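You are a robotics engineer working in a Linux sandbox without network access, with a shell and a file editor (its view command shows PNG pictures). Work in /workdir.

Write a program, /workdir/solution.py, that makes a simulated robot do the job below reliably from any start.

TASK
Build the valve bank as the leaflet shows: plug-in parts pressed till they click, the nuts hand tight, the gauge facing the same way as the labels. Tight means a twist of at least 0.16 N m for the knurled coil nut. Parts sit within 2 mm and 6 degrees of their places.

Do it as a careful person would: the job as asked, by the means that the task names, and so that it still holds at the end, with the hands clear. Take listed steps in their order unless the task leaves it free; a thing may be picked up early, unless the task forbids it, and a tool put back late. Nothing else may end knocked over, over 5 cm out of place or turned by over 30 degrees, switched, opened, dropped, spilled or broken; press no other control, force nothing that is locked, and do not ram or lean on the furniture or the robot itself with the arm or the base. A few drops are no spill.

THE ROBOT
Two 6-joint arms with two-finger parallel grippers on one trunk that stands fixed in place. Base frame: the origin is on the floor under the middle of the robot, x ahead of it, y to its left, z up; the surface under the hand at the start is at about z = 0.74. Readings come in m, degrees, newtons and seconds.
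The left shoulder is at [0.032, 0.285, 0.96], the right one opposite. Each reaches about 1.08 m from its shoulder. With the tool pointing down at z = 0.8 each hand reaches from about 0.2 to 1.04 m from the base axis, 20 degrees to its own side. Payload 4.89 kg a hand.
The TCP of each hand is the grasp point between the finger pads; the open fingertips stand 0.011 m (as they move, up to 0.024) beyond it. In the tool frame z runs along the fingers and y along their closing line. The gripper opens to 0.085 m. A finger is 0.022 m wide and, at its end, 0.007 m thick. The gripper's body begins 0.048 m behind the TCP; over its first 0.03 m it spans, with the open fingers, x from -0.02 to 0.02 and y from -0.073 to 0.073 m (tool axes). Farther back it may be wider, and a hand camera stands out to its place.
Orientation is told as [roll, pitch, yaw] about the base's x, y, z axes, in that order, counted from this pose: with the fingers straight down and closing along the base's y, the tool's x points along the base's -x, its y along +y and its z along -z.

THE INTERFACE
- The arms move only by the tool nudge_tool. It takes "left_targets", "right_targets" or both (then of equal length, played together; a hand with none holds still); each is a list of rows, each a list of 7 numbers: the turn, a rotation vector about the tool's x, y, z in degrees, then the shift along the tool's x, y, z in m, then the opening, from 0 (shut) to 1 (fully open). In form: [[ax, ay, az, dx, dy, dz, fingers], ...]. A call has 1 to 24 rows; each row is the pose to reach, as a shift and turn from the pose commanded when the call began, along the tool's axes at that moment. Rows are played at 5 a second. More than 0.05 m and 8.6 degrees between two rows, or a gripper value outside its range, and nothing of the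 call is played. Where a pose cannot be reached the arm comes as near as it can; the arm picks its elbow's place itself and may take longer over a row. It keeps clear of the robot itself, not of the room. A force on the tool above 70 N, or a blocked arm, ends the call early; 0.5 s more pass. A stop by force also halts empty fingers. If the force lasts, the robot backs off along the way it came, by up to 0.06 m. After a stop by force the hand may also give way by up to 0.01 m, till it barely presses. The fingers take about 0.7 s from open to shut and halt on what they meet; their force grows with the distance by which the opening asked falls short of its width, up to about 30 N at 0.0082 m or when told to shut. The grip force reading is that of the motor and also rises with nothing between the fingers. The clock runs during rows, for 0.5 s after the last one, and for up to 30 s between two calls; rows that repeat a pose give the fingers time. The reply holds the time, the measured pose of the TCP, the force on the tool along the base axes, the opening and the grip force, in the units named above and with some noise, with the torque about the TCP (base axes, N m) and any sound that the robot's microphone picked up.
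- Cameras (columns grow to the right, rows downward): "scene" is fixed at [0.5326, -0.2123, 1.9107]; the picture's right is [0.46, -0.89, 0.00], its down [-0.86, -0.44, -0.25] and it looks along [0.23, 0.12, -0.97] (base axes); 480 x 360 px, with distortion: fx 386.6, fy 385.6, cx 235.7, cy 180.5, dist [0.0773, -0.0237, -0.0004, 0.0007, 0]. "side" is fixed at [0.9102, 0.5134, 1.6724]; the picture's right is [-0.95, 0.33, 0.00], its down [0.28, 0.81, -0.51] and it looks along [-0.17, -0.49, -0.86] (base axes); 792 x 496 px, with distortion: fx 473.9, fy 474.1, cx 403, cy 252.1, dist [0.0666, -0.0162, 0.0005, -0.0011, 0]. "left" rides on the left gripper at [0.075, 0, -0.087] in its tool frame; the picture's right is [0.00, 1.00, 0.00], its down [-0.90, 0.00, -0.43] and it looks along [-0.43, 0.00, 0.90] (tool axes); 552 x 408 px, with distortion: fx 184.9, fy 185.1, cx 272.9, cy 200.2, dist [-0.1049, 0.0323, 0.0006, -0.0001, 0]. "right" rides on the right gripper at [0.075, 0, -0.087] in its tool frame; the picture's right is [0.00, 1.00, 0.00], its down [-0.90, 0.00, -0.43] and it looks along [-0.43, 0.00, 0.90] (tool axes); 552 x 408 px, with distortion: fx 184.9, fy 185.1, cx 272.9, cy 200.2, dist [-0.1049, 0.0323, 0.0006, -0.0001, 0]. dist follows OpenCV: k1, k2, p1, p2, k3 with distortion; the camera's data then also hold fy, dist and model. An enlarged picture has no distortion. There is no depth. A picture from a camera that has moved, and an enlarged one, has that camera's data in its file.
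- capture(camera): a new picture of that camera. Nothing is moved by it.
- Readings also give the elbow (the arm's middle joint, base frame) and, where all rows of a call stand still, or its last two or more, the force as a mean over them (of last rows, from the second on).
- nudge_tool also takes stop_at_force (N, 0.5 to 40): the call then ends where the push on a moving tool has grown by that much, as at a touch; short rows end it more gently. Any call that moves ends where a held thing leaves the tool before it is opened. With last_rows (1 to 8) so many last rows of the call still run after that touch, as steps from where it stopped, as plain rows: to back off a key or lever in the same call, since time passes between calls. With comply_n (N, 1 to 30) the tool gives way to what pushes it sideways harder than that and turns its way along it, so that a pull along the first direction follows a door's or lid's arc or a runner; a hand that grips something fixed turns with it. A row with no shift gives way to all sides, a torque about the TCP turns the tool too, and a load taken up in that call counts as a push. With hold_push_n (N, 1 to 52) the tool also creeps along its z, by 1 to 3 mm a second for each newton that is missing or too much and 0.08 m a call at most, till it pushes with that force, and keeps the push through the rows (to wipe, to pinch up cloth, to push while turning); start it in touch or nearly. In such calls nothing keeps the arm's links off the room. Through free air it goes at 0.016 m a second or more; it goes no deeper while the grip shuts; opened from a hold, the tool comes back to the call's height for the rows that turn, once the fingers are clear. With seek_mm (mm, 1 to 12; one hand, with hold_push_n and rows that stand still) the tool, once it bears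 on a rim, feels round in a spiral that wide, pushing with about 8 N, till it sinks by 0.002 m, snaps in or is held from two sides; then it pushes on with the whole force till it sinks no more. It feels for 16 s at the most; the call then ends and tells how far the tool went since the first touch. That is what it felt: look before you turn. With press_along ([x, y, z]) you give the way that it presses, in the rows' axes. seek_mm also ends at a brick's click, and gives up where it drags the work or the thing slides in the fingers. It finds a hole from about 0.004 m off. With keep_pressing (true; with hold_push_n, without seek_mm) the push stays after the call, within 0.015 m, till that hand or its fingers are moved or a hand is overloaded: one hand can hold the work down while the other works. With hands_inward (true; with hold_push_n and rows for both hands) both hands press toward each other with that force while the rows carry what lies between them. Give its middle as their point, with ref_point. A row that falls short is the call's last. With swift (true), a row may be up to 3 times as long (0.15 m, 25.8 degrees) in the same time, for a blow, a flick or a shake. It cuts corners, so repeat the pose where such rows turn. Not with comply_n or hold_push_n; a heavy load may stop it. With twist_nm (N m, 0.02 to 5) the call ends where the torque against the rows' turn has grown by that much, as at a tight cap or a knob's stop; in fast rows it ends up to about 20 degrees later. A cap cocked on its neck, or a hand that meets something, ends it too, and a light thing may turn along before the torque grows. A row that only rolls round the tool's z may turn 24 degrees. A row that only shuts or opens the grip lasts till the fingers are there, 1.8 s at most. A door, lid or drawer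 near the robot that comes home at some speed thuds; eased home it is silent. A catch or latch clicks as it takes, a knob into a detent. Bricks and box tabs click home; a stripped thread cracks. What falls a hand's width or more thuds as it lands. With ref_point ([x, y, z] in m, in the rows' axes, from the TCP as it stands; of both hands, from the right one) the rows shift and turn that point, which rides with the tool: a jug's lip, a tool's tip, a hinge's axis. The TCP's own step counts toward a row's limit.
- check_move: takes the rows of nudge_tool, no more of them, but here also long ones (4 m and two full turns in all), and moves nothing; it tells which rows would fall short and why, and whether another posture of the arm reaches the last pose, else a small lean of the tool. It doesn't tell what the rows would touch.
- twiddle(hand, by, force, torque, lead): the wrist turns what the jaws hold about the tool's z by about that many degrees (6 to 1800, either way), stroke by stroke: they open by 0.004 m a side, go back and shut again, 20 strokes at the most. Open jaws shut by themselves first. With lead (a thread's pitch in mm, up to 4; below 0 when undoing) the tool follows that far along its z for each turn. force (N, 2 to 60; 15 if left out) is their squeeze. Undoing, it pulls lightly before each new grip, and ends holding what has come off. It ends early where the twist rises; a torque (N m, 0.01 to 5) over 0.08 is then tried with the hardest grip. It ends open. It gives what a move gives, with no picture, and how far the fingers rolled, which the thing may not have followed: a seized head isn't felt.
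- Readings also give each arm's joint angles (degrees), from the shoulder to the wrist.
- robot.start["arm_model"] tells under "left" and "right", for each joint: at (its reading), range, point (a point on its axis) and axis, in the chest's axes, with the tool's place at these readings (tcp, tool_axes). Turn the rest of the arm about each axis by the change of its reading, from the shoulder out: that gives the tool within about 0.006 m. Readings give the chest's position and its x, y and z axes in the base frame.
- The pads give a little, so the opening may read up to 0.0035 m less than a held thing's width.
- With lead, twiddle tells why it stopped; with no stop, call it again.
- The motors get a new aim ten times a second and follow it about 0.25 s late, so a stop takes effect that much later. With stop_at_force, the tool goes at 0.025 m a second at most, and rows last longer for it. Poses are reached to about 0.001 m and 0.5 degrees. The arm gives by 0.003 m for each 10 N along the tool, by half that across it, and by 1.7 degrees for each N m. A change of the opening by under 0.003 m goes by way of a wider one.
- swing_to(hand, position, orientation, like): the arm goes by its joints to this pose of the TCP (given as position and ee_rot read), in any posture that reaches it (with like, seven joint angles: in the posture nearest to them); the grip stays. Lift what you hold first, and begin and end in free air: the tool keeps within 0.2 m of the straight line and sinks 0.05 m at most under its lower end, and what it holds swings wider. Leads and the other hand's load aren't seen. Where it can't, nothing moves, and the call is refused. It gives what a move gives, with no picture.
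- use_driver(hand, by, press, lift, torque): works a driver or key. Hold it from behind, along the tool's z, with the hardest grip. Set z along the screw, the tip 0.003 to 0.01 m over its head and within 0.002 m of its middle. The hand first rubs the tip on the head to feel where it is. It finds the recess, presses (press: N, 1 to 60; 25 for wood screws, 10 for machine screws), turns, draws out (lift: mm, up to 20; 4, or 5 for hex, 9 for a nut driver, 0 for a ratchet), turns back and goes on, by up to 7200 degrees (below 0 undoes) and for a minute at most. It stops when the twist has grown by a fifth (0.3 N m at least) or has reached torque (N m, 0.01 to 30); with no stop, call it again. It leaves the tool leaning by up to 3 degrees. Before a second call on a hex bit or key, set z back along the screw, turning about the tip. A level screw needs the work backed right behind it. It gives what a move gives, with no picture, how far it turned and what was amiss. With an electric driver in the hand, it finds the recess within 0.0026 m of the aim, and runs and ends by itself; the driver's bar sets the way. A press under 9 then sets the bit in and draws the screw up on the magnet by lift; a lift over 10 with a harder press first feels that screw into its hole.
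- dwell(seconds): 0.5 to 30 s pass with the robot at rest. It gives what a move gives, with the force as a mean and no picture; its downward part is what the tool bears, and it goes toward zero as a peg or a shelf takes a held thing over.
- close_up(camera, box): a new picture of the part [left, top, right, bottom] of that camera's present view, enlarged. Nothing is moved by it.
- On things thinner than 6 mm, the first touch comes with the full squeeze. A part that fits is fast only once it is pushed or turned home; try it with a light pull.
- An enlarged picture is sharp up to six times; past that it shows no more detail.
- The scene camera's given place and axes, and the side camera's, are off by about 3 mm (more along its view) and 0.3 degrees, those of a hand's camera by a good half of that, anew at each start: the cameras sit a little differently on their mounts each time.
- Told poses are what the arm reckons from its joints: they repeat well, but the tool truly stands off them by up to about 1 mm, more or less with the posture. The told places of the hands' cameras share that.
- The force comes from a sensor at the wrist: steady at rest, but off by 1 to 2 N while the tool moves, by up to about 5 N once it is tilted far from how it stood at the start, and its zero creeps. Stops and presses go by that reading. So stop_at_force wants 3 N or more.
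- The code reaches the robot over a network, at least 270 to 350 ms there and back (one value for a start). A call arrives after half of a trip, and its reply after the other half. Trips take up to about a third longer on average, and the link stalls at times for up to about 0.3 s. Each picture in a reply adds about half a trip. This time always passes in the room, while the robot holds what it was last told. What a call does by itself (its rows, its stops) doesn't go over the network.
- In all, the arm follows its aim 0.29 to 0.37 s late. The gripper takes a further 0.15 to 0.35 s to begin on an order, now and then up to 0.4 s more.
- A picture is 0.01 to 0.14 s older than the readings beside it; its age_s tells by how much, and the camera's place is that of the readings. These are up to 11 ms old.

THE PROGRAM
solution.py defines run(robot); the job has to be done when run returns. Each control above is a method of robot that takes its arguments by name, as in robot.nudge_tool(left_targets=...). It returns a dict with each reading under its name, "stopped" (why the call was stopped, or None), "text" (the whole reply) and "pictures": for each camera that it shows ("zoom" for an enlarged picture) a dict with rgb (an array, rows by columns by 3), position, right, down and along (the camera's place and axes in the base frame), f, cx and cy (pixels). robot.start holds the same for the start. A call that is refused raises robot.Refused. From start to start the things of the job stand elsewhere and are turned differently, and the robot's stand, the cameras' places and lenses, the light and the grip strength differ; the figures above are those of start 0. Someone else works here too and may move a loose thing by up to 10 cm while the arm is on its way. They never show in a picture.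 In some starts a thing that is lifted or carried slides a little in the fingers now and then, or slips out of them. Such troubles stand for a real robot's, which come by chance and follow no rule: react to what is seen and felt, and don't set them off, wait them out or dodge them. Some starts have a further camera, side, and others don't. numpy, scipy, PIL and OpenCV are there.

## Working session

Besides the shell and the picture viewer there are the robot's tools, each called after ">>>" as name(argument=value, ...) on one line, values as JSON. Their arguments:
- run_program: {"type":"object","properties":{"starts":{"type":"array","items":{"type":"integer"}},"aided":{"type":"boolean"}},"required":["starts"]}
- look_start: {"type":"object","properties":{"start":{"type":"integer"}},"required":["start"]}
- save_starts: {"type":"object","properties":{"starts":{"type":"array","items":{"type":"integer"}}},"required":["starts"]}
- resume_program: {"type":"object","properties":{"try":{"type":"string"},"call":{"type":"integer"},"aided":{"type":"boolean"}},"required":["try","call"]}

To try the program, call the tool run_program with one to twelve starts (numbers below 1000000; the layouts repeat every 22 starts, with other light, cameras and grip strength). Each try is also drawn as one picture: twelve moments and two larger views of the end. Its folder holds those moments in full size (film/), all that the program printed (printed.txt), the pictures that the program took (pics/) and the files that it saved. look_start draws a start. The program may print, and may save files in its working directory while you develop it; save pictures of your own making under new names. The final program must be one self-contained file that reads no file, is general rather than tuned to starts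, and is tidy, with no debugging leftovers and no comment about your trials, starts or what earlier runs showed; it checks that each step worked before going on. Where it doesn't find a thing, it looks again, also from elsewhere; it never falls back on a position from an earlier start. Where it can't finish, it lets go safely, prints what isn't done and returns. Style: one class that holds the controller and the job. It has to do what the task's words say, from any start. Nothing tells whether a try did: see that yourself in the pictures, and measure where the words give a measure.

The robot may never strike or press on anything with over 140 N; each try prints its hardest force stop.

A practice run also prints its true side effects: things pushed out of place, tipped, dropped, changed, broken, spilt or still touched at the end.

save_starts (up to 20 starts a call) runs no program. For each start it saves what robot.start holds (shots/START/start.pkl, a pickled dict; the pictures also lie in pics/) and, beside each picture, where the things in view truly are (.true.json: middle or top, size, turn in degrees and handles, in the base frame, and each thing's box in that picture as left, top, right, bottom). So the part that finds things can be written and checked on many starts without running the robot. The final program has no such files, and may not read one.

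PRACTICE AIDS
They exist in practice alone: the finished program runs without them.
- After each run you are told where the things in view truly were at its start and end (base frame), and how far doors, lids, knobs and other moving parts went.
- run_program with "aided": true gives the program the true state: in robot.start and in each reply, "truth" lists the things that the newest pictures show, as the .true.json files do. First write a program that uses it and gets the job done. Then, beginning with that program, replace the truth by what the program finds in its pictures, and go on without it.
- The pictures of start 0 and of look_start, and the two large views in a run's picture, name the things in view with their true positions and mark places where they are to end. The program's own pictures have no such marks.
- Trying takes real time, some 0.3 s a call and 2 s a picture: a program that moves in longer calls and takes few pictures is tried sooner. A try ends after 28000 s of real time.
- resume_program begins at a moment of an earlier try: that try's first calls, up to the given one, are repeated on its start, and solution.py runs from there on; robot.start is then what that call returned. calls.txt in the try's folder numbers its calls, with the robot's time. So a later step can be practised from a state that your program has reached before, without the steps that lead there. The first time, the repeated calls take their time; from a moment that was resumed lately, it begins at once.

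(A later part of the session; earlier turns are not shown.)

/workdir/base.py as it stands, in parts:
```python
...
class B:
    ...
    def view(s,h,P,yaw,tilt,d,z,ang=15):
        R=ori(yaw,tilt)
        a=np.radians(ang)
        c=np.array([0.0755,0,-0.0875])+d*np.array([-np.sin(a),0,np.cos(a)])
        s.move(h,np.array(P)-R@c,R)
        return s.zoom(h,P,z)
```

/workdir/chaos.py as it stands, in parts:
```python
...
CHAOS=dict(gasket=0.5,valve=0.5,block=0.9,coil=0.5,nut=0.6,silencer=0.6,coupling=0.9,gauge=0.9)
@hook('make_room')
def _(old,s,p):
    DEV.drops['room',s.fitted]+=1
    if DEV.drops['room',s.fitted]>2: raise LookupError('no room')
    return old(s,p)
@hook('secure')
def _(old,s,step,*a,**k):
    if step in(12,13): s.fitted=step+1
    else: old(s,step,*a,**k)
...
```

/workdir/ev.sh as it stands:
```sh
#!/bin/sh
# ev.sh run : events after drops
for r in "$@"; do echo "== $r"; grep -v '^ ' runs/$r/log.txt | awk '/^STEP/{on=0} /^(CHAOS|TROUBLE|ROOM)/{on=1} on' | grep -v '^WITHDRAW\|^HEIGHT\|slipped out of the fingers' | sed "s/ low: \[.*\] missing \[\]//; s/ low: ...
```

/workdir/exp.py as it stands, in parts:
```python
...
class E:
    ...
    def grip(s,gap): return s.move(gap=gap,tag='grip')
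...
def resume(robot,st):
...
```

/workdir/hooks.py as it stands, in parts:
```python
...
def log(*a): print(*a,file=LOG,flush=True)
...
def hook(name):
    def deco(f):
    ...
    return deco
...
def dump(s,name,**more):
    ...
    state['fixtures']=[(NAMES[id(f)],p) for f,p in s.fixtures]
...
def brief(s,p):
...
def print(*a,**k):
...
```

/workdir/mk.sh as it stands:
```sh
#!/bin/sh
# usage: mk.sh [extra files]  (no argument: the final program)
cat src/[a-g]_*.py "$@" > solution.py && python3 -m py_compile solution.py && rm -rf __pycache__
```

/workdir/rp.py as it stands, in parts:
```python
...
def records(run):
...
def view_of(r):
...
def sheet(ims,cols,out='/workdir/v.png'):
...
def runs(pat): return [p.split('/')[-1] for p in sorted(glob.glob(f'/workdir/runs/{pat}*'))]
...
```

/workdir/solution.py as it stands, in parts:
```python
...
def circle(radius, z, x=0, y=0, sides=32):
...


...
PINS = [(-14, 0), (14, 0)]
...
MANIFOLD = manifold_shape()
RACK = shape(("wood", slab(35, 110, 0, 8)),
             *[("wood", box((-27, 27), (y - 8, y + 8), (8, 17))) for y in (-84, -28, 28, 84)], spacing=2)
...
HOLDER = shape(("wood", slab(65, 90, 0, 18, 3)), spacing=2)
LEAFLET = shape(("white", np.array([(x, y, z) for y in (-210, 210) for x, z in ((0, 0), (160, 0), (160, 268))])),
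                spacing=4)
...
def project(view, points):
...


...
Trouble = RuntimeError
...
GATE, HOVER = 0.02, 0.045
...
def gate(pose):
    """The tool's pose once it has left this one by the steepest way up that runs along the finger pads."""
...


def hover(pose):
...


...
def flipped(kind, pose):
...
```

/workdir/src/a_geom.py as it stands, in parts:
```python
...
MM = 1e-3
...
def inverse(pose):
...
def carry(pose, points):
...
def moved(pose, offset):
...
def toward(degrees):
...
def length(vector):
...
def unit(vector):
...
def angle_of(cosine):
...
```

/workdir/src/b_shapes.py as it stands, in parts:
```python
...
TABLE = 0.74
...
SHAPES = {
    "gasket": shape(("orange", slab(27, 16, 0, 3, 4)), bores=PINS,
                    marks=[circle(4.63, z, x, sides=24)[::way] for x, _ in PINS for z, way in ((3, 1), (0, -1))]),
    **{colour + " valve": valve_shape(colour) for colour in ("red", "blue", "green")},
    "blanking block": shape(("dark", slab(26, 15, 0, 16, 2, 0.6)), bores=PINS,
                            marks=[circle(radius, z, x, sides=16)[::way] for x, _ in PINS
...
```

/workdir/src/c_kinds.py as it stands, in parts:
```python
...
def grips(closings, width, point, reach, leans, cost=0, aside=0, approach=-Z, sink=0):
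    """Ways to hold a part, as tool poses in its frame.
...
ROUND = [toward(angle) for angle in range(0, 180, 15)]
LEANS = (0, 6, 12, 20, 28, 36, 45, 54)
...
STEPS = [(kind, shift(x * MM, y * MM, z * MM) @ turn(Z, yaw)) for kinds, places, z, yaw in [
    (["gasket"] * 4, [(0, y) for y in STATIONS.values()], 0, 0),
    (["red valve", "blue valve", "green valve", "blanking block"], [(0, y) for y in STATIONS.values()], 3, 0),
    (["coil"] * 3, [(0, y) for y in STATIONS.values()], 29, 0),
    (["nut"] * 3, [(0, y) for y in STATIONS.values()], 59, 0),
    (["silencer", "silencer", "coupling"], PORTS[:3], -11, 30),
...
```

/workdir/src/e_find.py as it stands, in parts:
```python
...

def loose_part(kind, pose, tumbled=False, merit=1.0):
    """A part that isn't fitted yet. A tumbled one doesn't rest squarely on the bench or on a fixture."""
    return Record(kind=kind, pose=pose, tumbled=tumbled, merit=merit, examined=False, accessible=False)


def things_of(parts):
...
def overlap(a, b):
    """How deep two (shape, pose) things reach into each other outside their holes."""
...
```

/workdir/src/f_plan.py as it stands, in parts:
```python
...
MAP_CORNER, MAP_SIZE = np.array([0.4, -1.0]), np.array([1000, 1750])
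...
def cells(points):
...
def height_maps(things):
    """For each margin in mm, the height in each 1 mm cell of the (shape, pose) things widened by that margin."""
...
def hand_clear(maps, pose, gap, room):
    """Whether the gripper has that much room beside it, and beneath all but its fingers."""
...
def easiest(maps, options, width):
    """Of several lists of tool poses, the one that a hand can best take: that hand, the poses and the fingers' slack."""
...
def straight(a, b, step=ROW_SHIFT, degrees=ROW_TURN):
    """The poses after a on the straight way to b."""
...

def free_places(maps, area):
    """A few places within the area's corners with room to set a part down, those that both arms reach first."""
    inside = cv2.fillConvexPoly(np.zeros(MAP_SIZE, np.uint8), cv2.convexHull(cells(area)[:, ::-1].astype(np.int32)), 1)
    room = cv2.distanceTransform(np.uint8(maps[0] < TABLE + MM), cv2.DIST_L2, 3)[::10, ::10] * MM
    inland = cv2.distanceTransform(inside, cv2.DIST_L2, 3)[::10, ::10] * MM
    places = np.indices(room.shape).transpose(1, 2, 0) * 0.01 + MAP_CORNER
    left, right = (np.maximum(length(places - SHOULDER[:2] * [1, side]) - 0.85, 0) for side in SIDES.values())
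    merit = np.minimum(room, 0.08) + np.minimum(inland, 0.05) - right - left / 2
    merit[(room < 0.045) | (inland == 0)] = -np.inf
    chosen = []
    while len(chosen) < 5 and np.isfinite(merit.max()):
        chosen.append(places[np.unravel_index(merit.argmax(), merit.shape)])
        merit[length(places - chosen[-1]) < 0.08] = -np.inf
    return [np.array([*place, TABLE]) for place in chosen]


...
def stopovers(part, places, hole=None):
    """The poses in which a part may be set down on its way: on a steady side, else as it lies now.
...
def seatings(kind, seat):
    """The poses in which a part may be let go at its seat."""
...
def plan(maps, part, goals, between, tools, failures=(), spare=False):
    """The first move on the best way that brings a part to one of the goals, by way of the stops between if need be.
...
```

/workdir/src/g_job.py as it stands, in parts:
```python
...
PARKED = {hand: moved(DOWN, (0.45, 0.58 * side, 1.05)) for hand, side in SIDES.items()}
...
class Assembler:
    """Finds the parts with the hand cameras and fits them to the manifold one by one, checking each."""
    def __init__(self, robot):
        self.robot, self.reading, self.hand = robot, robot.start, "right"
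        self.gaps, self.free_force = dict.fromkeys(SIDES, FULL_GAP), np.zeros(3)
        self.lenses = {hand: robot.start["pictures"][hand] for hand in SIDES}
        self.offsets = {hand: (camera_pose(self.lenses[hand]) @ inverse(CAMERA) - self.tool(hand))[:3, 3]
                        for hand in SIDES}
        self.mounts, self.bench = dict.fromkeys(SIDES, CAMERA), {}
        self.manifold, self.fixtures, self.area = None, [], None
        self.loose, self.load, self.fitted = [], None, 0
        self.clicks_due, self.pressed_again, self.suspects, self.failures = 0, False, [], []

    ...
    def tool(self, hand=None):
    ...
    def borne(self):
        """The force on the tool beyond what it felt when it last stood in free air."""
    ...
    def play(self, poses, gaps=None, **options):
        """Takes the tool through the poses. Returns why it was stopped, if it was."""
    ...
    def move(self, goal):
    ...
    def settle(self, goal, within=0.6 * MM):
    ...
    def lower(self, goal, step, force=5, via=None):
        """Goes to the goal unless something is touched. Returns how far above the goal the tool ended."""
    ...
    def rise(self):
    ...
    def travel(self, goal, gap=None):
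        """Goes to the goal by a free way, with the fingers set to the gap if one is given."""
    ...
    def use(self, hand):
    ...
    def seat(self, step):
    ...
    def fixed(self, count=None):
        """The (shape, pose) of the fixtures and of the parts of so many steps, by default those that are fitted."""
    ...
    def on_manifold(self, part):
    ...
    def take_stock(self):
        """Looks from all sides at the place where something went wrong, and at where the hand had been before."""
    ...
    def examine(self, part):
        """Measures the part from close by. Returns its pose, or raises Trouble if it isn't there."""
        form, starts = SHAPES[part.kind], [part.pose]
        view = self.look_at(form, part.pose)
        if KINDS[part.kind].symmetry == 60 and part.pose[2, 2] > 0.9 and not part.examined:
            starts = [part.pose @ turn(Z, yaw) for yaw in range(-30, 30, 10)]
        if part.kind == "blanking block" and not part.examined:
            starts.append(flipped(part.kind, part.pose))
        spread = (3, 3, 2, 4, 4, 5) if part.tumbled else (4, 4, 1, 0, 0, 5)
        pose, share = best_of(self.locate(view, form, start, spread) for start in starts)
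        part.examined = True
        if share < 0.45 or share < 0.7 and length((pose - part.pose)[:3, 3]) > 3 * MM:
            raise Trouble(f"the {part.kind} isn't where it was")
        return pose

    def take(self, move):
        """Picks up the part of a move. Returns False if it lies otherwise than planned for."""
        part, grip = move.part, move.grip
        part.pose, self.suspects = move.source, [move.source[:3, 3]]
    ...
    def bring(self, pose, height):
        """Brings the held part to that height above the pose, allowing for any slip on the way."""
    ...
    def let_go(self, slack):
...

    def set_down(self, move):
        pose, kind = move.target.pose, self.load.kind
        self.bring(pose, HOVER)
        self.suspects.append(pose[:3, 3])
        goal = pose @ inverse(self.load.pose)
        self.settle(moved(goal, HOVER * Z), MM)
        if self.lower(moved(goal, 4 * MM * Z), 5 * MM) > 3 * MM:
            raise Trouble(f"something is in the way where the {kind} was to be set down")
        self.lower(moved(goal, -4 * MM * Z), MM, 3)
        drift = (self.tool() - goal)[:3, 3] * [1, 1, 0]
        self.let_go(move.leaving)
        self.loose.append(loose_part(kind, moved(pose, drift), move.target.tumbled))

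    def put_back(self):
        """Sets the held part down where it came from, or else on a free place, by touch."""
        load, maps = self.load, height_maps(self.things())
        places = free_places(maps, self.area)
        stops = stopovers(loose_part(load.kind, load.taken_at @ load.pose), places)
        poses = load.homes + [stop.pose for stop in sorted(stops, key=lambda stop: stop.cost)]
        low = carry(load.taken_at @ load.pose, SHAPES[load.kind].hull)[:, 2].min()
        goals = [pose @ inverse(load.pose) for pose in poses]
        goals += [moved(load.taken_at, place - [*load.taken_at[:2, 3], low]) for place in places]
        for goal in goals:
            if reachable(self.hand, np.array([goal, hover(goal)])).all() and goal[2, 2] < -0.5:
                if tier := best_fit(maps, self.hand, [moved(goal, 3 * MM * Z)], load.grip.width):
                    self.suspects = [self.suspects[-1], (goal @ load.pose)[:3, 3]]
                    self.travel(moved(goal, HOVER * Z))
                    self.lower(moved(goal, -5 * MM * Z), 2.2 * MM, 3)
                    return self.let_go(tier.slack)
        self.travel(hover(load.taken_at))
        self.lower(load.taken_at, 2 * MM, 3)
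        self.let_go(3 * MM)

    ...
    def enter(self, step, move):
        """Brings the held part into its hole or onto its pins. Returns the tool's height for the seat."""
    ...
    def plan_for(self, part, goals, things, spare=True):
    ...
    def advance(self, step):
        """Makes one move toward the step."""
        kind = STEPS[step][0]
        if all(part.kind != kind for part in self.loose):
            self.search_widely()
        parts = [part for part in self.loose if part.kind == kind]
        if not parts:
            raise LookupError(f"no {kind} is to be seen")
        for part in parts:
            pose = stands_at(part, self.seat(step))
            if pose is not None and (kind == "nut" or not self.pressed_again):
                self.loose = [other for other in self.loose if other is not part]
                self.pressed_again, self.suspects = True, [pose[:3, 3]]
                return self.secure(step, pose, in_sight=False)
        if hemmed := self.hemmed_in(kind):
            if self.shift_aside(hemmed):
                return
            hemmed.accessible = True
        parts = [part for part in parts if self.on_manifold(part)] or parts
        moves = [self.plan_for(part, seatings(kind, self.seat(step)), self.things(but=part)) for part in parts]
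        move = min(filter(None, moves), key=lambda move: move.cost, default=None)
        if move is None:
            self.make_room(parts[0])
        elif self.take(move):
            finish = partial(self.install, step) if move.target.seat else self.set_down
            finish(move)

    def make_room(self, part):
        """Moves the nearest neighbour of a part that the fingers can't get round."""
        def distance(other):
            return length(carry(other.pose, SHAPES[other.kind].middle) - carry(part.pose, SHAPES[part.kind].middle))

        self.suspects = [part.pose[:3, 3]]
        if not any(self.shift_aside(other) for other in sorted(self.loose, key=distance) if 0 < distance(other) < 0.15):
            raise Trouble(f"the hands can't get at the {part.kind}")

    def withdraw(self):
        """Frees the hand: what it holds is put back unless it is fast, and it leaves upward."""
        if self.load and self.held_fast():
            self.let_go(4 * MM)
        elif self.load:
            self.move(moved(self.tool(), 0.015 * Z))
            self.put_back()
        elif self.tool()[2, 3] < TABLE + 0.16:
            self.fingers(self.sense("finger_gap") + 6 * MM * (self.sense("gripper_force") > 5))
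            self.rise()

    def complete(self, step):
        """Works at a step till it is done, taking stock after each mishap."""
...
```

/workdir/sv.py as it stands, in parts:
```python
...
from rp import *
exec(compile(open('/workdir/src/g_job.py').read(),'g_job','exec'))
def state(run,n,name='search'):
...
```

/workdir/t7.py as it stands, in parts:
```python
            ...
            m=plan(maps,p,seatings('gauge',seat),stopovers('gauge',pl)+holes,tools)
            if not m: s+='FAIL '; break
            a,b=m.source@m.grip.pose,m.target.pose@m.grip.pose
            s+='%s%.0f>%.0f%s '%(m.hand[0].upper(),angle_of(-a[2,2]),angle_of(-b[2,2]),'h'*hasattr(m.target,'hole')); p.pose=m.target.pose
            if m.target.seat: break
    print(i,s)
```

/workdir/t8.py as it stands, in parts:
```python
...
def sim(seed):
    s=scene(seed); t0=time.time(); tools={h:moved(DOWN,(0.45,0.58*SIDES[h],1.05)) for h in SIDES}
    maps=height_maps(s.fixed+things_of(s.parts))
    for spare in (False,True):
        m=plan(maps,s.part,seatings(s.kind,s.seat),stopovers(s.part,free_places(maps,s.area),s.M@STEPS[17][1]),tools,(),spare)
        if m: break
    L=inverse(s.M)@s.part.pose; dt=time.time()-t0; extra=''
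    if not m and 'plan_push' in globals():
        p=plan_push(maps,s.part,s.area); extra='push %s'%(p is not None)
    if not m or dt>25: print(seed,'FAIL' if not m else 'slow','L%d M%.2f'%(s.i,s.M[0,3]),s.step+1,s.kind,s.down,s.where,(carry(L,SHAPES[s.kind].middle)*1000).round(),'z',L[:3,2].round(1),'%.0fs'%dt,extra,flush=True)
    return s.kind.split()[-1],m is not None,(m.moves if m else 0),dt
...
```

View /workdir/v.png

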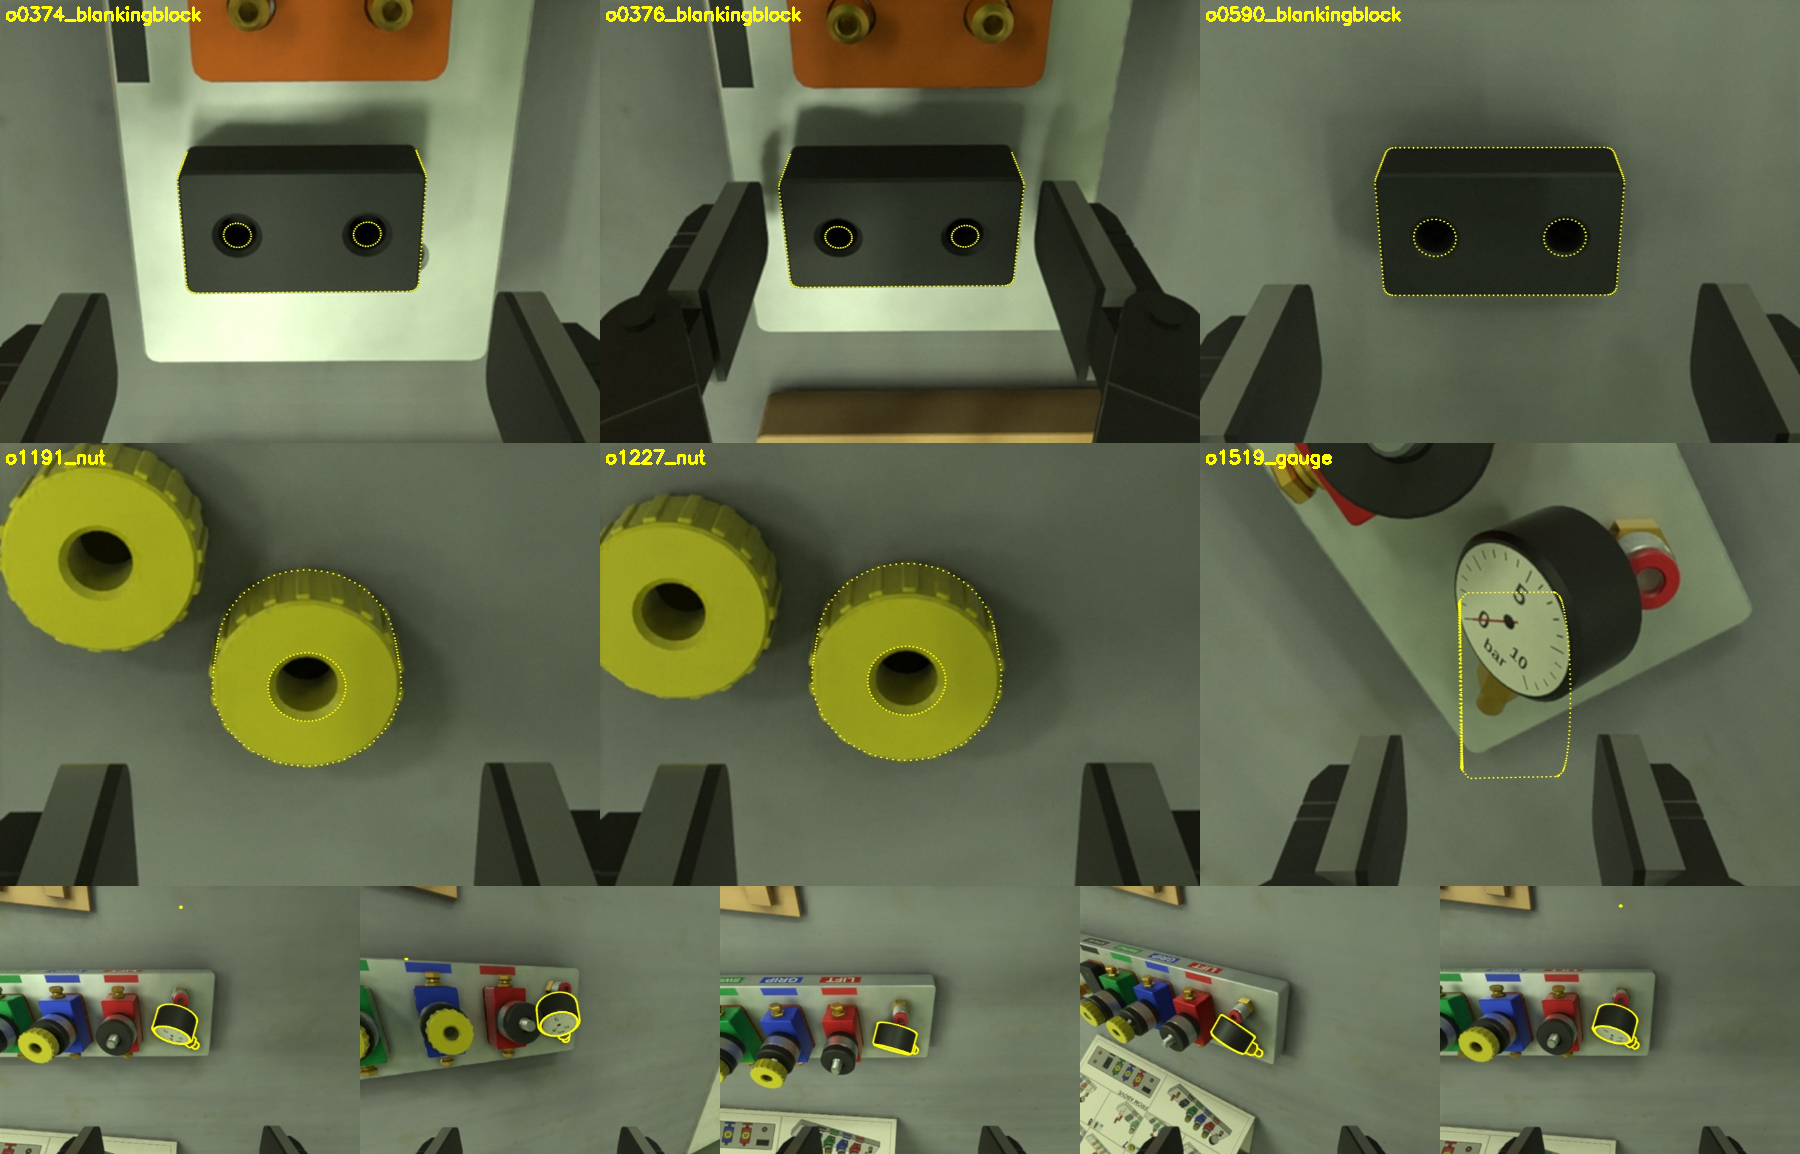

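```bash
cd /workdir && ./ev.sh 019_start45 | tail -12; ./ev.sh 019_start46; ./ev.sh 019_start48 | sed -n '/nut/,$p' | grep -v '^SLIP'; ./ev.sh 019_start53 | sed -n '/CHAOS.*nut/,$p' | grep -v '^SLIP'
```

```text
TAKE #404 coil left [725.5 421.3 740. ] seat tilt 28>28 w32 gc0 slack 6 5 cost 1.84 1
CHAOS #433 coil 14 25
SEARCH #453 6 v 25s new: [coilT [174, 109, -13] up[0.62, 0.78, 0.02] m0.44]
ROOM #453 coil
TROUBLE #453 Step 11, coil: the hands cant get at the coil
SEARCH #460 4 v 2s new: []
ROOM #460 coil
TROUBLE #460 Step 11, coil: the hands cant get at the coil
SEARCH #467 4 v 3s new: []
TROUBLE #467 SKIP 11 no room
TROUBLE #467 Stopped: no room
TROUBLE #470 Not done: coil, nut, nut, nut, silencer, silencer, coupling, gauge
== 019_start46
CHAOS #41 gasket 5 10
SEARCH #59 6 v 28s new: [gasket [-73, 33, -27] up[0, 0, 1] m0.90]
TAKE #59 gasket right [726.7 -98.5 757. ] seat tilt 6>6 w32 gc0 slack 5 6 cost 1.92 1
CHAOS #87 gasket 4 10
SEARCH #105 6 v 110s new: [gasket [-77, 61, -27] up[0, 0, 1] m0.80]
TAKE #105 gasket right [701.3 10.4 757. ] seat tilt 6>6 w32 gc0 slack 5 6 cost 1.63 1
ROOM #128 gasket
TAKE #128 red valve left [816.9 8.8 740. ] stop tilt 0>0 w30 gc0 slack 5 6 cost 1.37 1
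CHAOS #140 red valve 5 12
SEARCH #158 6 v 133s new: [red valve [-117, 167, 5] up[0, 0, 1] m0.68]
ROOM #158 gasket
TAKE #158 red valve left [784.4 47.5 740. ] stop tilt 12>12 w30 gc0 slack 6 6 cost 1.24 1
TROUBLE #172 SKIP 3 no room
TROUBLE #172 Stopped: no room
TROUBLE #175 Not done: gasket, gasket, red valve, blue valve, green valve, blanking block, coil, coil, coil, nut, nut, nut, silencer, silencer, coupling, gauge
CHAOS #525 nut 9 12
SEARCH #544 6 v 6s new: [nut [5, 51, 13] up[-0.01, 1, 0] m0.71]
ROOM #544 nut
TROUBLE #544 Step 13, nut: the hands cant get at the nut
SEARCH #557 5 v 3s new: []
ROOM #557 nut
TROUBLE #557 Step 13, nut: the hands cant get at the nut
SEARCH #566 5 v 5s new: []
TROUBLE #566 SKIP 13 no room
ROOM #566 nut
TROUBLE #566 Step 14, nut: the hands cant get at the nut
SEARCH #575 5 v 2s new: []
TAKE #575 nut right [711.2 294. 740. ] seat tilt 20>20 w26 gc0 slack 6 5 cost 1.58 1
CHAOS #584 nut 12 19
SEARCH #601 6 v 23s new: [nut [5, 51, 13] up[0, 1, 0] m0.70]
ROOM #601 nut
TROUBLE #601 Step 14, nut: the hands cant get at the nut
SEARCH #614 5 v 6s new: []
TROUBLE #614 SKIP 14 no room
CHAOS #623 silencer 6 11
SEARCH #641 6 v 50s new: [silencerT [-70, -223, -6] up[0, -0.01, -1] m0.62]
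TAKE #641 silencerT right [780.2 -393.5 783.5] stop tilt 45>45 w15 gc0.4 slack 3.5 6 cost 4.49 1
TROUBLE #648 Step 15, silencer: the fingers havent closed on the silencer as they should
SEARCH #662 5 v 28s new: []
TAKE #662 silencerT right [779.3 -394.1 783.2] stop tilt 44>44 w15 gc0.4 slack 3.5 6 cost 4.70 1
TAKE #665 silencerT right [779.8 -394.4 780.6] stop tilt 42>42 w15 gc0.4 slack 2 6 cost 5.44 1
TROUBLE #672 Step 15, silencer: the fingers havent closed on the silencer as they should
SEARCH #685 5 v 22s new: []
TAKE #685 silencerT right [779.4 -394.2 782.9] stop tilt 44>44 w15 gc0.4 slack 3.5 6 cost 4.69 1
TAKE #688 silencerT right [779.7 -394.5 783. ] stop tilt 42>42 w15 gc0.4 slack 5 6 cost 4.65 1
TAKE #691 silencerT right [778.7 -393.8 782.9] stop tilt 44>44 w15 gc0.4 slack 3.5 6 cost 4.61 1
TAKE #706 silencerT right [699.5 10.3 783.1] stop tilt 46>46 w15 gc0.4 slack 6 6 cost 4.00 1
TAKE #708 silencerT right [705.5 8.5 783.1] stop tilt 43>43 w15 gc0.4 slack 6 6 cost 3.82 1
TAKE #722 silencer right [955.3 -264.7 740. ] seat tilt 6>6 w15 gc0 slack 6 6 cost 1.16 1
TAKE #724 silencer right [955.8 -264.4 740. ] seat tilt 6>6 w15 gc0 slack 6 6 cost 1.07 1
TAKE #726 silencer right [956. -264.6 740. ] seat tilt 6>6 w15 gc0 slack 6 6 cost 1.04 1
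CHAOS #798 coupling 5 14
SEARCH #816 6 v 31s new: [couplingT [-130, 47, -2] up[-0, 0, 1] m0.45]
TAKE #816 couplingT right [719.6 -124.2 748.5] seat tilt 0>0 w15 gc0 slack 6 6 cost 1.13 1
TAKE #819 couplingT right [719.5 -124.1 748.5] seat tilt 0>0 w15 gc0 slack 6 6 cost 1.02 1
CHAOS #853 gauge 17 27
SEARCH #871 6 v 5s new: [gauge [-66, 144, -17] up[0.05, -1, 0] m0.83]
TAKE #871 gauge right [781.9 4.5 748.3] stop tilt 0>0 w63 gc1.5 slack 5 6 cost 4.26 1
TAKE #885 gaugeT right [684.7 47.6 748.3] stop tilt 36>54 w42 gc0 slack 6 6 cost 5.58 2
TAKE #901 gaugeT right [868.3 -24.9 762. ] seat tilt 0>0 w22 gc0 slack 6 6 cost 1.96 1
TAKE #904 gaugeT right [868. -24.2 758.5] seat tilt 1>0 w22 gc0 slack 6 6 cost 1.75 1
TROUBLE #928 The valve bank is built.
CHAOS #499 nut 9 13
SEARCH #518 6 v 5s new: [nut [-35, 124, 6] up[0, 0, 1] m0.63]
TAKE #518 nut right [815.4 3.3 768. ] seat tilt 6>6 w26 gc0 slack 6 6 cost 1.26 1
CHAOS #635 nut 8 11
SEARCH #651 6 v 22s new: [nut [40, -13, 6] up[0, 0, 1] m0.38]
ROOM #651 nut
TAKE #651 silencer right [927. -229.7 740. ] stop tilt 0>0 w15 gc0 slack 6 6 cost 2.12 1
ROOM #654 nut
TAKE #654 silencer right [927.3 -229.4 740. ] stop tilt 0>0 w15 gc0 slack 6 6 cost 2.02 1
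TROUBLE #669 SKIP 14 no room
CHAOS #679 silencer 8 14
SEARCH #697 6 v 8s new: [silencer [-93, 8, -20] up[0.87, -0.5, 0] m0.83]
TAKE #697 silencer right [970.3 -371.4 740. ] seat tilt 12>12 w15 gc0 slack 6 6 cost 1.27 1
TAKE #700 silencer right [969.9 -371.6 740. ] seat tilt 6>6 w15 gc0 slack 6 6 cost 1.08 1
CHAOS #729 silencer 5 12
SEARCH #747 6 v 13s new: [silencerT [-120, 70, -15] up[0.88, -0.05, -0.47] m0.66]
TAKE #747 silencerT left [711.3 -49.1 763.1] stop tilt 17>17 w18 gc2.1 slack 3.5 6 cost 5.28 1
TAKE #765 silencerT left [662. 45.8 764.3] stop tilt 17>17 w15 gc0.4 slack 6 6 cost 3.04 1
TROUBLE #768 Step 16, silencer: the silencer isnt where it was
SEARCH #781 5 v 1s new: [silencer [-176, 160, -20] up[0.96, -0.29, 0] m0.89]
TAKE #781 silencer right [653.7 46.9 747.9] seat tilt 45>45 w15 gc0.4 slack 6 6 cost 3.54 1
FAST False
CHAOS #853 gauge 10 18
SEARCH #869 6 v 99s new: [gaugeT [-161, 27, -7] up[0.89, -0.45, 0.1] m0.71]
ROOM #869 gauge
TROUBLE #869 Step 18, gauge: the hands cant get at the gauge
SEARCH #879 5 v 8s new: []
TAKE #879 gaugeT right [662.4 -77. 754.3] stop tilt 42>48 w42 gc0 slack 2 3.5 cost 8.15 2
TAKE #894 gaugeT left [869.5 25.2 762. ] seat tilt 12>12 w22 gc0 slack 6 6 cost 1.40 1
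FAST False
TROUBLE #935 The valve bank is built.
```

```bash
cd /workdir && export OMP_NUM_THREADS=1 OPENBLAS_NUM_THREADS=1; python3 - <<'EOF'
p='src/f_plan.py'; s=open(p).read()
s=s.replace('''def free_places(maps, area):
    """A few places within the area's corners with room to set a part down, those that both arms reach first."""
    inside = cv2.fillConvexPoly(np.zeros(MAP_SIZE, np.uint8), cv2.convexHull(cells(area)[:, ::-1].astype(np.int32)), 1)
    room = cv2.distanceTransform(np.uint8(maps[0] < TABLE + MM), cv2.DIST_L2, 3)[::10, ::10] * MM
    inland = cv2.distanceTransform(inside, cv2.DIST_L2, 3)[::10, ::10] * MM
''','''def margins(mask):
    """How far each cell of a map lies within the mask."""
    return cv2.distanceTransform(np.uint8(mask), cv2.DIST_L2, 3) * MM


def free_places(maps, area):
    """A few places within the area's corners with room to set a part down, those that both arms reach first."""
    inside = cv2.fillConvexPoly(np.zeros(MAP_SIZE, np.uint8), cv2.convexHull(cells(area)[:, ::-1].astype(np.int32)), 1)
    room, inland = margins(maps[0] < TABLE + MM)[::10, ::10], margins(inside)[::10, ::10]
''')
s+='''

def plan_drag(things, part, tried):
    """How shut fingertips can draw a part by its top to where it has more room: the hand, the tool poses and the way.

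    tried holds the (place, way) of earlier drags, which are not repeated.
    """
    form, maps = SHAPES[part.kind], height_maps(things)
    skin, middle = carry(part.pose, form.skin), carry(part.pose, form.middle)
    top = skin[skin[:, 2] > skin[:, 2].max() - 2 * MM]
    touches = {tuple(top[length(top - top.mean(0) - form.radius / 2 * aside).argmin()]) for aside in (0 * X, X, -X, Y, -Y)}
    choices = [grip.pose for touch in touches for grip in grips(ROUND[::2], 0, np.array(touch) / MM, -0.5, LEANS[::2] + (54,), aside=9)]
    choices = [pose for pose in choices if hand_clear(maps, pose, 4 * MM, 1)]
    room, hollow = margins(maps[0] < TABLE + MM), margins(maps[0] < middle[2] + 0.012)

    def merit(way):
        cell = tuple(cells(middle + way))
        return min(room[cell], 0.05) + min(hollow[cell], 0.06) - 0.5 * max(middle[0] + way[0], 0.8) - 0.1 * length(way)

    def free(way):
        return all(overlap((form, moved(part.pose, way * share + MM * Z)), other) < 1.5 * MM
                   for share in np.arange(1, 0, -6 * MM / length(way)) for other in things)

    ways = [distance * toward(angle) for distance in (0.015, 0.03, 0.05, 0.07) for angle in range(0, 360, 15)]
    for way in sorted(ways, key=merit, reverse=True):
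        if all(length(middle - place) > 0.01 or unit(way) @ unit(other) < 0.8 for place, other in tried) and free(way):
            with suppress(Trouble):
                options = [[pose, *straight(pose, moved(pose, way), 4 * MM)] for pose in choices]
                return *easiest(maps, options, 0)[:2], way
    return None
'''
open(p,'w').write(s)
p='t8.py'; s=open(p).read()
s=s.replace('''    if not m and 'plan_push' in globals():
        p=plan_push(maps,s.part,s.area); extra='push %s'%(p is not None)
''','''    if not m:
        things=s.fixed+things_of(s.parts); tried=[]
        for k in range(3):
            t1=time.time(); p=plan_drag(things,s.part,tried)
            if p is None: extra+=' nodrag %.0fs'%(time.time()-t1); break
            extra+=' drag %s tilt %.0f %.0fs'%((p[2]*1000).round()[:2],angle_of(-p[1][0][2,2]),time.time()-t1)
            pose=moved(s.part.pose,p[2]); c=carry(inverse(s.M)@pose,SHAPES[s.kind].middle)
            if s.where=='manif' and abs(c[0])>0.045:
                pose=moved(pose,-0.028*Z); s.where='table'
                while overlap((SHAPES[s.kind],pose),s.fixed[0])>0.3*MM: pose=moved(pose,np.sign(c[0])*X*MM)
            s.part=loose_part(s.kind,pose)
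            if plan(maps,s.part,seatings(s.kind,s.seat),stopovers(s.part,free_places(maps,s.area),s.M@STEPS[17][1]),tools,(),True): extra+=' OK'; break
''')
open(p,'w').write(s)
EOF
time python3 t8.py 44 46 55 82 86 99 152 183 187 194 200 225 238 249
```

```text
46 FAIL L2 M0.90 10 coil [-0. -0. -1.] table [-40.  59.  15.] z [0. 0. 1.] 2s  drag [-61.  35.] tilt 0 1s OK
44 FAIL L0 M0.85 13 nut [-0. -0. -1.] table [-40.  60.   6.] z [0. 0. 1.] 2s  drag [-49.  49.] tilt 0 1s OK
82 FAIL L16 M0.85 13 nut [0. 1. 0.] table [-11.  -3.  13.] z [-0.5  0.9  0. ] 1s  drag [-70.   0.] tilt 0 0s OK
55 FAIL L11 M0.90 18 gauge [-1. -0. -0.] table [ 90.  70. -17.] z [0.5 0.8 0. ] 3s  drag [ 0. 50.] tilt 45 1s drag [ 0. 70.] tilt 28 1s OK
86 FAIL L20 M0.85 18 gauge [-1. -0. -0.] table [ 82. 116. -17.] z [-0.6  0.8  0. ] 4s  drag [26. 15.] tilt 12 0s OK
152 FAIL L20 M0.85 13 nut [0. 1. 0.] table [-57.  10. -15.] z [ 0.8 -0.6  0. ] 1s  drag [-43.  25.] tilt 0 0s OK
99 FAIL L11 M0.90 18 gauge [ 0.    0.91 -0.42] table [-66.  -3. -12.] z [ 0.1 -0.9  0.4] 1s  drag [-35.  61.] tilt 0 1s OK
187 FAIL L11 M0.90 11 coil [-0. -0. -1.] table [-34.  58.  15.] z [0. 0. 1.] 1s  drag [-68.  18.] tilt 0 1s OK
183 FAIL L7 M0.85 18 gauge [ 0.   -0.91 -0.42] table [-67. 104. -12.] z [ 0.2 -0.9  0.4] 1s  drag [-30.   0.] tilt 0 1s OK
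200 FAIL L2 M0.90 1 gasket [-0. -0. -1.] table [-74.  64. -27.] z [0. 0. 1.] 1s  drag [-26. -15.] tilt 0 0s OK
194 FAIL L18 M0.85 17 coupling [0. 1. 0.] table [-57. 142. -20.] z [-0.5 -0.9  0. ] 2s  drag [-49.  49.] tilt 0 0s OK
225 FAIL L5 M0.85 16 silencer [0. 1. 0.] table [ -42. -103.    8.] z [0.5 0.9 0. ] 2s  drag [-61. -35.] tilt 0 1s OK
238 FAIL L18 M0.85 12 nut [-0. -0. -1.] table [40. 60.  6.] z [0. 0. 1.] 2s  drag [49. 49.] tilt 12 1s OK
249 FAIL L7 M0.85 13 nut [-0. -0. -1.] table [42. -1.  6.] z [0. 0. 1.] 2s  drag [49. 49.] tilt 12 0s OK
ok 0 of 14 Counter({0: 14}) Counter({'nut': 5, 'gauge': 4, 'coil': 2, 'coupling': 1, 'gasket': 1, 'silencer': 1}) mean 1.8s
real	0m24.344s
user	0m45.932s
sys	0m0.345s
```

```bash
cd /workdir && export OMP_NUM_THREADS=1 OPENBLAS_NUM_THREADS=1; python3 - <<'EOF'
p='src/g_job.py'; s=open(p).read()
old=s[s.index('    def make_room(self, part):'):s.index('    def withdraw(self):')]
new='''    def make_room(self, part, goals):
        """Moves a neighbour out of the way of a part that the fingers can't get round, or else the part itself."""
        def distance(other):
            return length(carry(other.pose, SHAPES[other.kind].middle) - carry(part.pose, SHAPES[part.kind].middle))

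        near = [other for other in sorted(self.loose, key=distance) if 0 < distance(other) < 0.15]
        rest = self.fixed() + things_of(other for other in self.loose if distance(other) >= 0.15)
        if not (near and self.plan_for(part, goals, rest) and any(map(self.shift_aside, near))):
            self.drag(part)

    def drag(self, part):
        """Draws a part out of a tight spot with the fingertips pressed lightly on its top."""
        middle = carry(part.pose, SHAPES[part.kind].middle)
        self.suspects, found = [middle], plan_drag(self.things(but=part), part, self.drags)
        if found is None:
            raise Trouble(f"the hands can't get at the {part.kind}")
        hand, poses, way = found
        self.drags.append((middle, way))
        self.use(hand)
        self.travel(hover(poses[0]), 0)
        if self.lower(moved(poses[0], -4 * MM * Z), 2 * MM, 3, gate(poses[0])) > 9 * MM:
            raise Trouble(f"the fingers touch something on the way to the {part.kind}")
        self.move(moved(self.tool(), Z * 0.3 * MM * (self.borne()[2] - 6)))
        self.play([moved(self.tool(), (pose - poses[0])[:3, 3]) for pose in poses[1:]], stop_at_force=12)
        self.rise()
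        self.suspects = [middle + way]
        self.take_stock()

'''
s=s.replace(old,new)
s=s.replace('''        moves = [self.plan_for(part, seatings(kind, self.seat(step)), self.things(but=part)) for part in parts]
''','''        goals = seatings(kind, self.seat(step))
        moves = [self.plan_for(part, goals, self.things(but=part)) for part in parts]
''')
s=s.replace("self.make_room(parts[0])","self.make_room(parts[0], goals)")
s=s.replace("self.clicks_due, self.pressed_again, self.suspects, self.failures = 0, False, [], []","self.clicks_due, self.pressed_again, self.suspects, self.failures, self.drags = 0, False, [], [], []")
# set_down: the gauge's hole is entered by feel; a part that was set down stays where it is
old=s[s.index('    def set_down(self, move):'):s.index('    def put_back(self):')]
new='''    def set_down(self, move):
        part = loose_part(self.load.kind, move.target.pose, move.target.tumbled)
        self.suspects.append(part.pose[:3, 3])
        if self.on_manifold(part):
            self.enter(len(STEPS) - 1, move)
        else:
            self.bring(part.pose, HOVER)
            goal = part.pose @ inverse(self.load.pose)
            self.settle(moved(goal, HOVER * Z), MM)
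            if self.lower(moved(goal, 4 * MM * Z), 5 * MM) > 3 * MM:
                raise Trouble(f"something is in the way where the {part.kind} was to be set down")
            self.lower(moved(goal, -4 * MM * Z), MM, 3)
            part.pose = moved(part.pose, (self.tool() - goal)[:3, 3] * [1, 1, 0])
        self.let_go(move.leaving)
        part.accessible = True
        self.loose.append(part)

'''
s=s.replace(old,new)
open(p,'w').write(s)
p='hooks.py'; s=open(p).read()
s=s.replace('''@hook('make_room')
def _(old,s,p):
    dump(s,'state'); log('ROOM #%d'%DEV.calls,p.kind); return old(s,p)''','''@hook('make_room')
def _(old,s,p,g):
    dump(s,'state'); log('ROOM #%d'%DEV.calls,p.kind); return old(s,p,g)
@hook('drag')
def _(old,s,p):
    log('DRAG #%d'%DEV.calls,brief(s,p)); n=len(s.drags)
    try: return old(s,p)
    finally: log('DRAGGED',[(w*1000).round() for _,w in s.drags[n:]])''')
open(p,'w').write(s)
p='chaos.py'; s=open(p).read()
s=s.replace('''def _(old,s,p):
    DEV.drops['room',s.fitted]+=1
    if DEV.drops['room',s.fitted]>2: raise LookupError('no room')
    return old(s,p)''','''def _(old,s,p,g):
    DEV.drops['room',s.fitted]+=1
    if DEV.drops['room',s.fitted]>5: raise LookupError('no room')
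    return old(s,p,g)''')
open(p,'w').write(s)
open('res.py','w').write('''"""res.py RUN CALL [steps] [name]: builds a solution.py that goes on from a logged state"""
import sys,base64,subprocess
run,n=sys.argv[1],int(sys.argv[2]); steps=int(sys.argv[3]) if len(sys.argv)>3 else 1; name=sys.argv[4] if len(sys.argv)>4 else 'state'
blob=base64.b64encode(open(f'/workdir/runs/{run}/{name}{n:04d}.pkl','rb').read()).decode()
open('/tmp/resume.py','w').write(f"""
import base64
def run(robot):
    d=pickle.loads(base64.b64decode({blob!r})); s=Assembler.__new__(Assembler); s.drags=[]; d.pop('views',0); vars(s).update(d)
    F={{'manifold':MANIFOLD,'rack':RACK,'holder':HOLDER,'leaflet':LEAFLET}}; s.fixtures=[(F[k],p) for k,p in d['fixtures']]
    s.robot=robot; DEV.calls={n}
    try:
        for step in range(s.fitted,min(s.fitted+{steps},18)): s.complete(step)
    except LookupError as e: print('Stopped',e)
    s.withdraw(); s.travel(PARKED[s.hand])
""")
subprocess.run(['./mk.sh','hooks.py','/tmp/resume.py'],check=True)
''')
EOF
python3 - <<'EOF'
# block: brightness at the screws against the face
import sys; sys.path.insert(0,'/workdir')
from rp import *
ims=[]
for run in runs('019')+runs('018')+runs('017'):
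    for r in records(run):
        if r.name=='blanking block' and 'examine' in r.who and abs(r.got[2,2])>0.9:
            v=view_of(r); z=16 if r.got[2,2]>0 else 0
            def tone(pts): 
                px=project(v,carry(r.got,pts*MM)).astype(np.float32); return np.median(cv2.remap(v.tone,px[None],None,cv2.INTER_LINEAR).mean(-1))
            ring=np.vstack([circle(2,z,x) for x in (-14,14)]); face=np.vstack([circle(7.5,z,x) for x in (-14,14)])
            print(run[2:],r.n,'up%.0f'%r.got[2,2],'%.2f'%(tone(ring)-tone(face)),end=' | ')
            if len(ims)<12 and r.n%3==0: ims.append(cv2.resize(v.rgb[:,:,::-1],(400,296)))
sheet(ims,4)
EOF
```

```text
9_start44 347 up1 0.07 | 9_start44 350 up1 0.13 | 9_start44 374 up1 -0.69 | 9_start44 376 up1 -0.54 | 9_start44 520 up1 -0.39 | 9_start44 523 up1 -0.35 | 9_start44 590 up1 -0.40 | 9_start44 596 up-1 -0.34 | 9_start44 599 up-1 -0.30 | 9_start45 296 up1 -0.00 | 9_start45 298 up1 0.07 | 9_start48 308 up1 0.01 | 9_start48 310 up1 -0.00 | 9_start48 334 up1 0.04 | 9_start48 336 up1 0.02 | 9_start49 324 up1 0.05 | 9_start49 326 up1 0.10 | 9_start49 350 up1 -0.03 | 9_start49 352 up1 -0.02 | 9_start50 330 up1 0.07 | 9_start50 333 up1 0.13 | 9_start52 316 up1 0.06 | 9_start52 318 up1 0.09 | 9_start52 344 up1 -0.00 | 9_start52 346 up1 0.06 | 9_start53 341 up1 0.05 | 9_start53 343 up1 0.10 | 8_start29 261 up1 0.17 | 8_start29 263 up1 0.15 | 8_start29 287 up1 0.00 | 8_start29 290 up1 0.10 | 8_start29 354 up1 0.10 | 8_start29 356 up1 0.07 | 8_start29 370 up1 0.02 | 8_start29 372 up1 0.12 | 7_start22 220 up1 0.07 | 7_start22 224 up1 0.13 | 7_start35 222 up1 0.06 | 7_start35 224 up1 0.11 | 7_start43 227 up1 0.03 | 7_start43 229 up1 0.12 | 7_start43 248 up1 0.18 | 7_start43 251 up1 0.07 | 
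```

View /workdir/v.png

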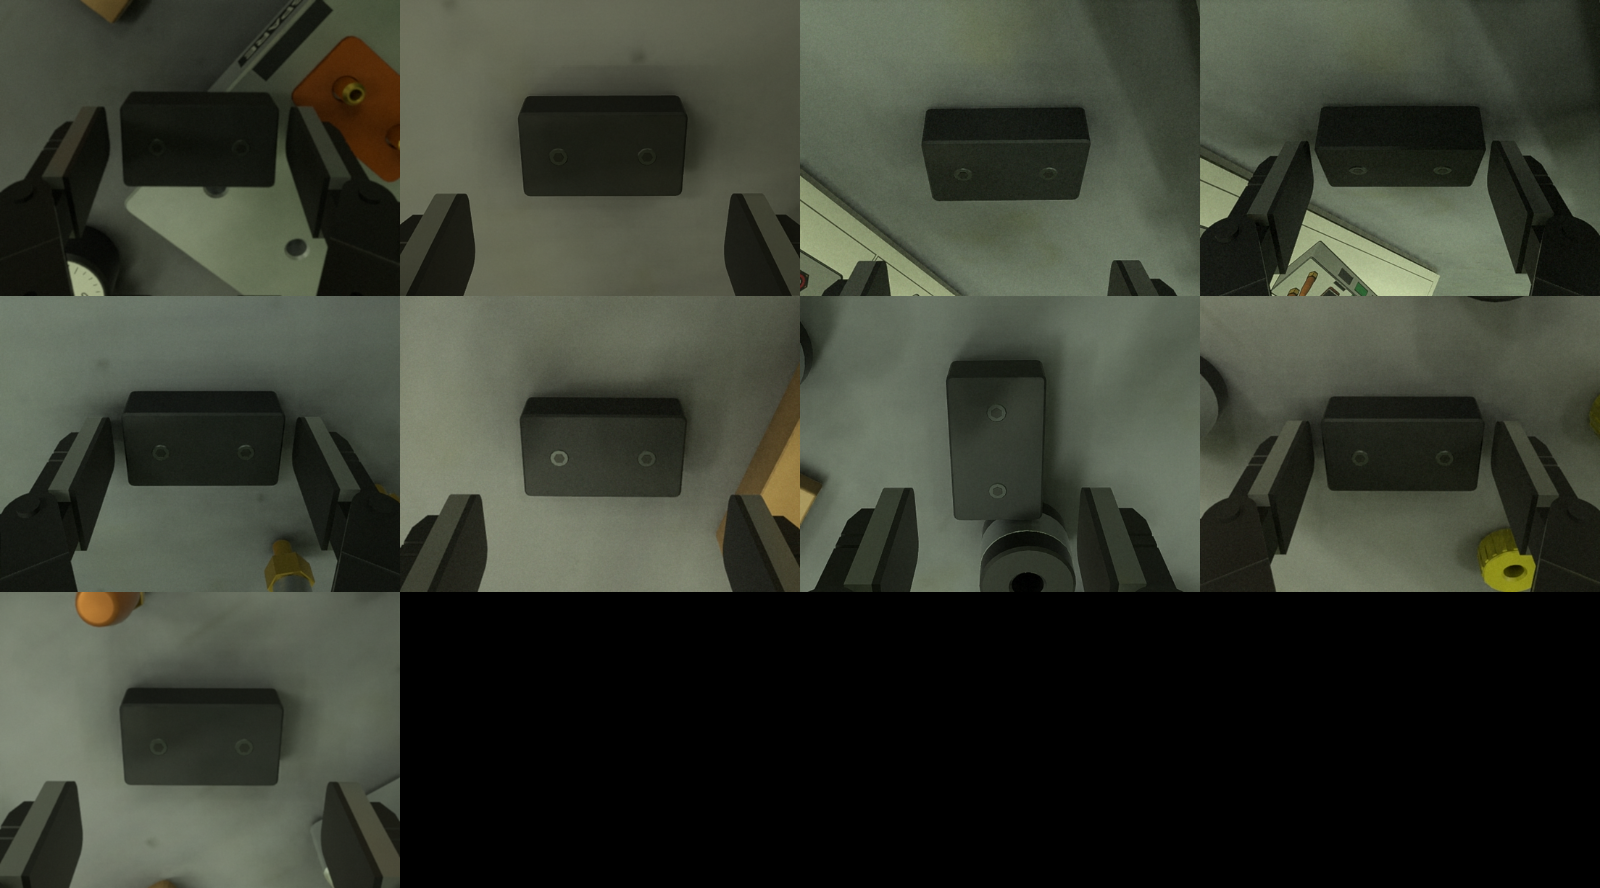

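```bash
cd /workdir && export OMP_NUM_THREADS=1 OPENBLAS_NUM_THREADS=1; python3 - <<'EOF'
p='src/g_job.py'; s=open(p).read()
s=s.replace('''        if part.kind == "blanking block" and not part.examined:
            starts.append(flipped(part.kind, part.pose))
''','')
s=s.replace('''        part.examined = True
        if share < 0.45 or share < 0.7 and length((pose - part.pose)[:3, 3]) > 3 * MM:
            raise Trouble(f"the {part.kind} isn't where it was")
        return pose
''','''        if share < 0.45 or share < 0.7 and length((pose - part.pose)[:3, 3]) > 3 * MM:
            raise Trouble(f"the {part.kind} isn't where it was")
        if part.kind == "blanking block" and not part.examined and shows_other_face(view, pose):
            pose = flipped(part.kind, pose)
        part.examined = True
        return pose
''')
open(p,'w').write(s)
p='src/e_find.py'; s=open(p).read()
s=s.replace('''def loose_part(''','''def shows_other_face(view, pose):
    """Whether the blanking block shows its black holes where this pose has its screws, or the other way round."""
    facing = unit(view.eye - pose[:3, 3]) @ pose[:3, 2]

    def brightness(radius):
        points = carry(pose, np.vstack([circle(radius, 16 * (facing > 0), x) for x, _ in PINS]) * MM)
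        return np.median(cv2.remap(view.tone, np.float32([project(view, points)]), None, cv2.INTER_LINEAR).mean(-1))

    return abs(facing) > 0.5 and (brightness(7.5) - brightness(2) > 0.16) == (facing > 0)


def loose_part(''',1)
open(p,'w').write(s)
EOF
python3 - <<'EOF'
import sys; sys.path.insert(0,'/workdir')
from rp import *
for run in runs('019')+runs('016'):
    print(run,[(r.n,bool(shows_other_face(view_of(r),r.got))) for r in records(run) if r.name=='blanking block' and 'examine' in r.who] if os.path.exists(f'/workdir/runs/{run}/fits.pkl') else '')
EOF
python3 res.py 019_start48 544; ls -la solution.py
```

```text
019_start44 [(347, False), (350, False), (374, True), (376, True), (520, True), (523, True), (590, True), (596, False), (599, False), (614, False), (617, False)]
019_start45 [(296, False), (298, False), (322, False), (327, False)]
019_start46 []
019_start48 [(308, False), (310, False), (334, False), (336, False)]
019_start49 [(324, False), (326, False), (350, False), (352, False)]
019_start50 [(330, False), (333, False)]
019_start52 [(316, False), (318, False), (344, False), (346, False)]
019_start53 [(341, False), (343, False)]
016_start0 [(38, False), (40, False), (267, False), (270, False)]
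016_start12 [(200, False), (202, False)]
016_start13 [(320, False), (322, False), (324, False)]
016_start21 [(213, False), (215, False)]
016_start3 []
016_start5 [(203, False), (205, False), (219, False), (221, False)]
-rw-r--r-- 1 agent agent 114977 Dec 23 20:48 solution.py
```

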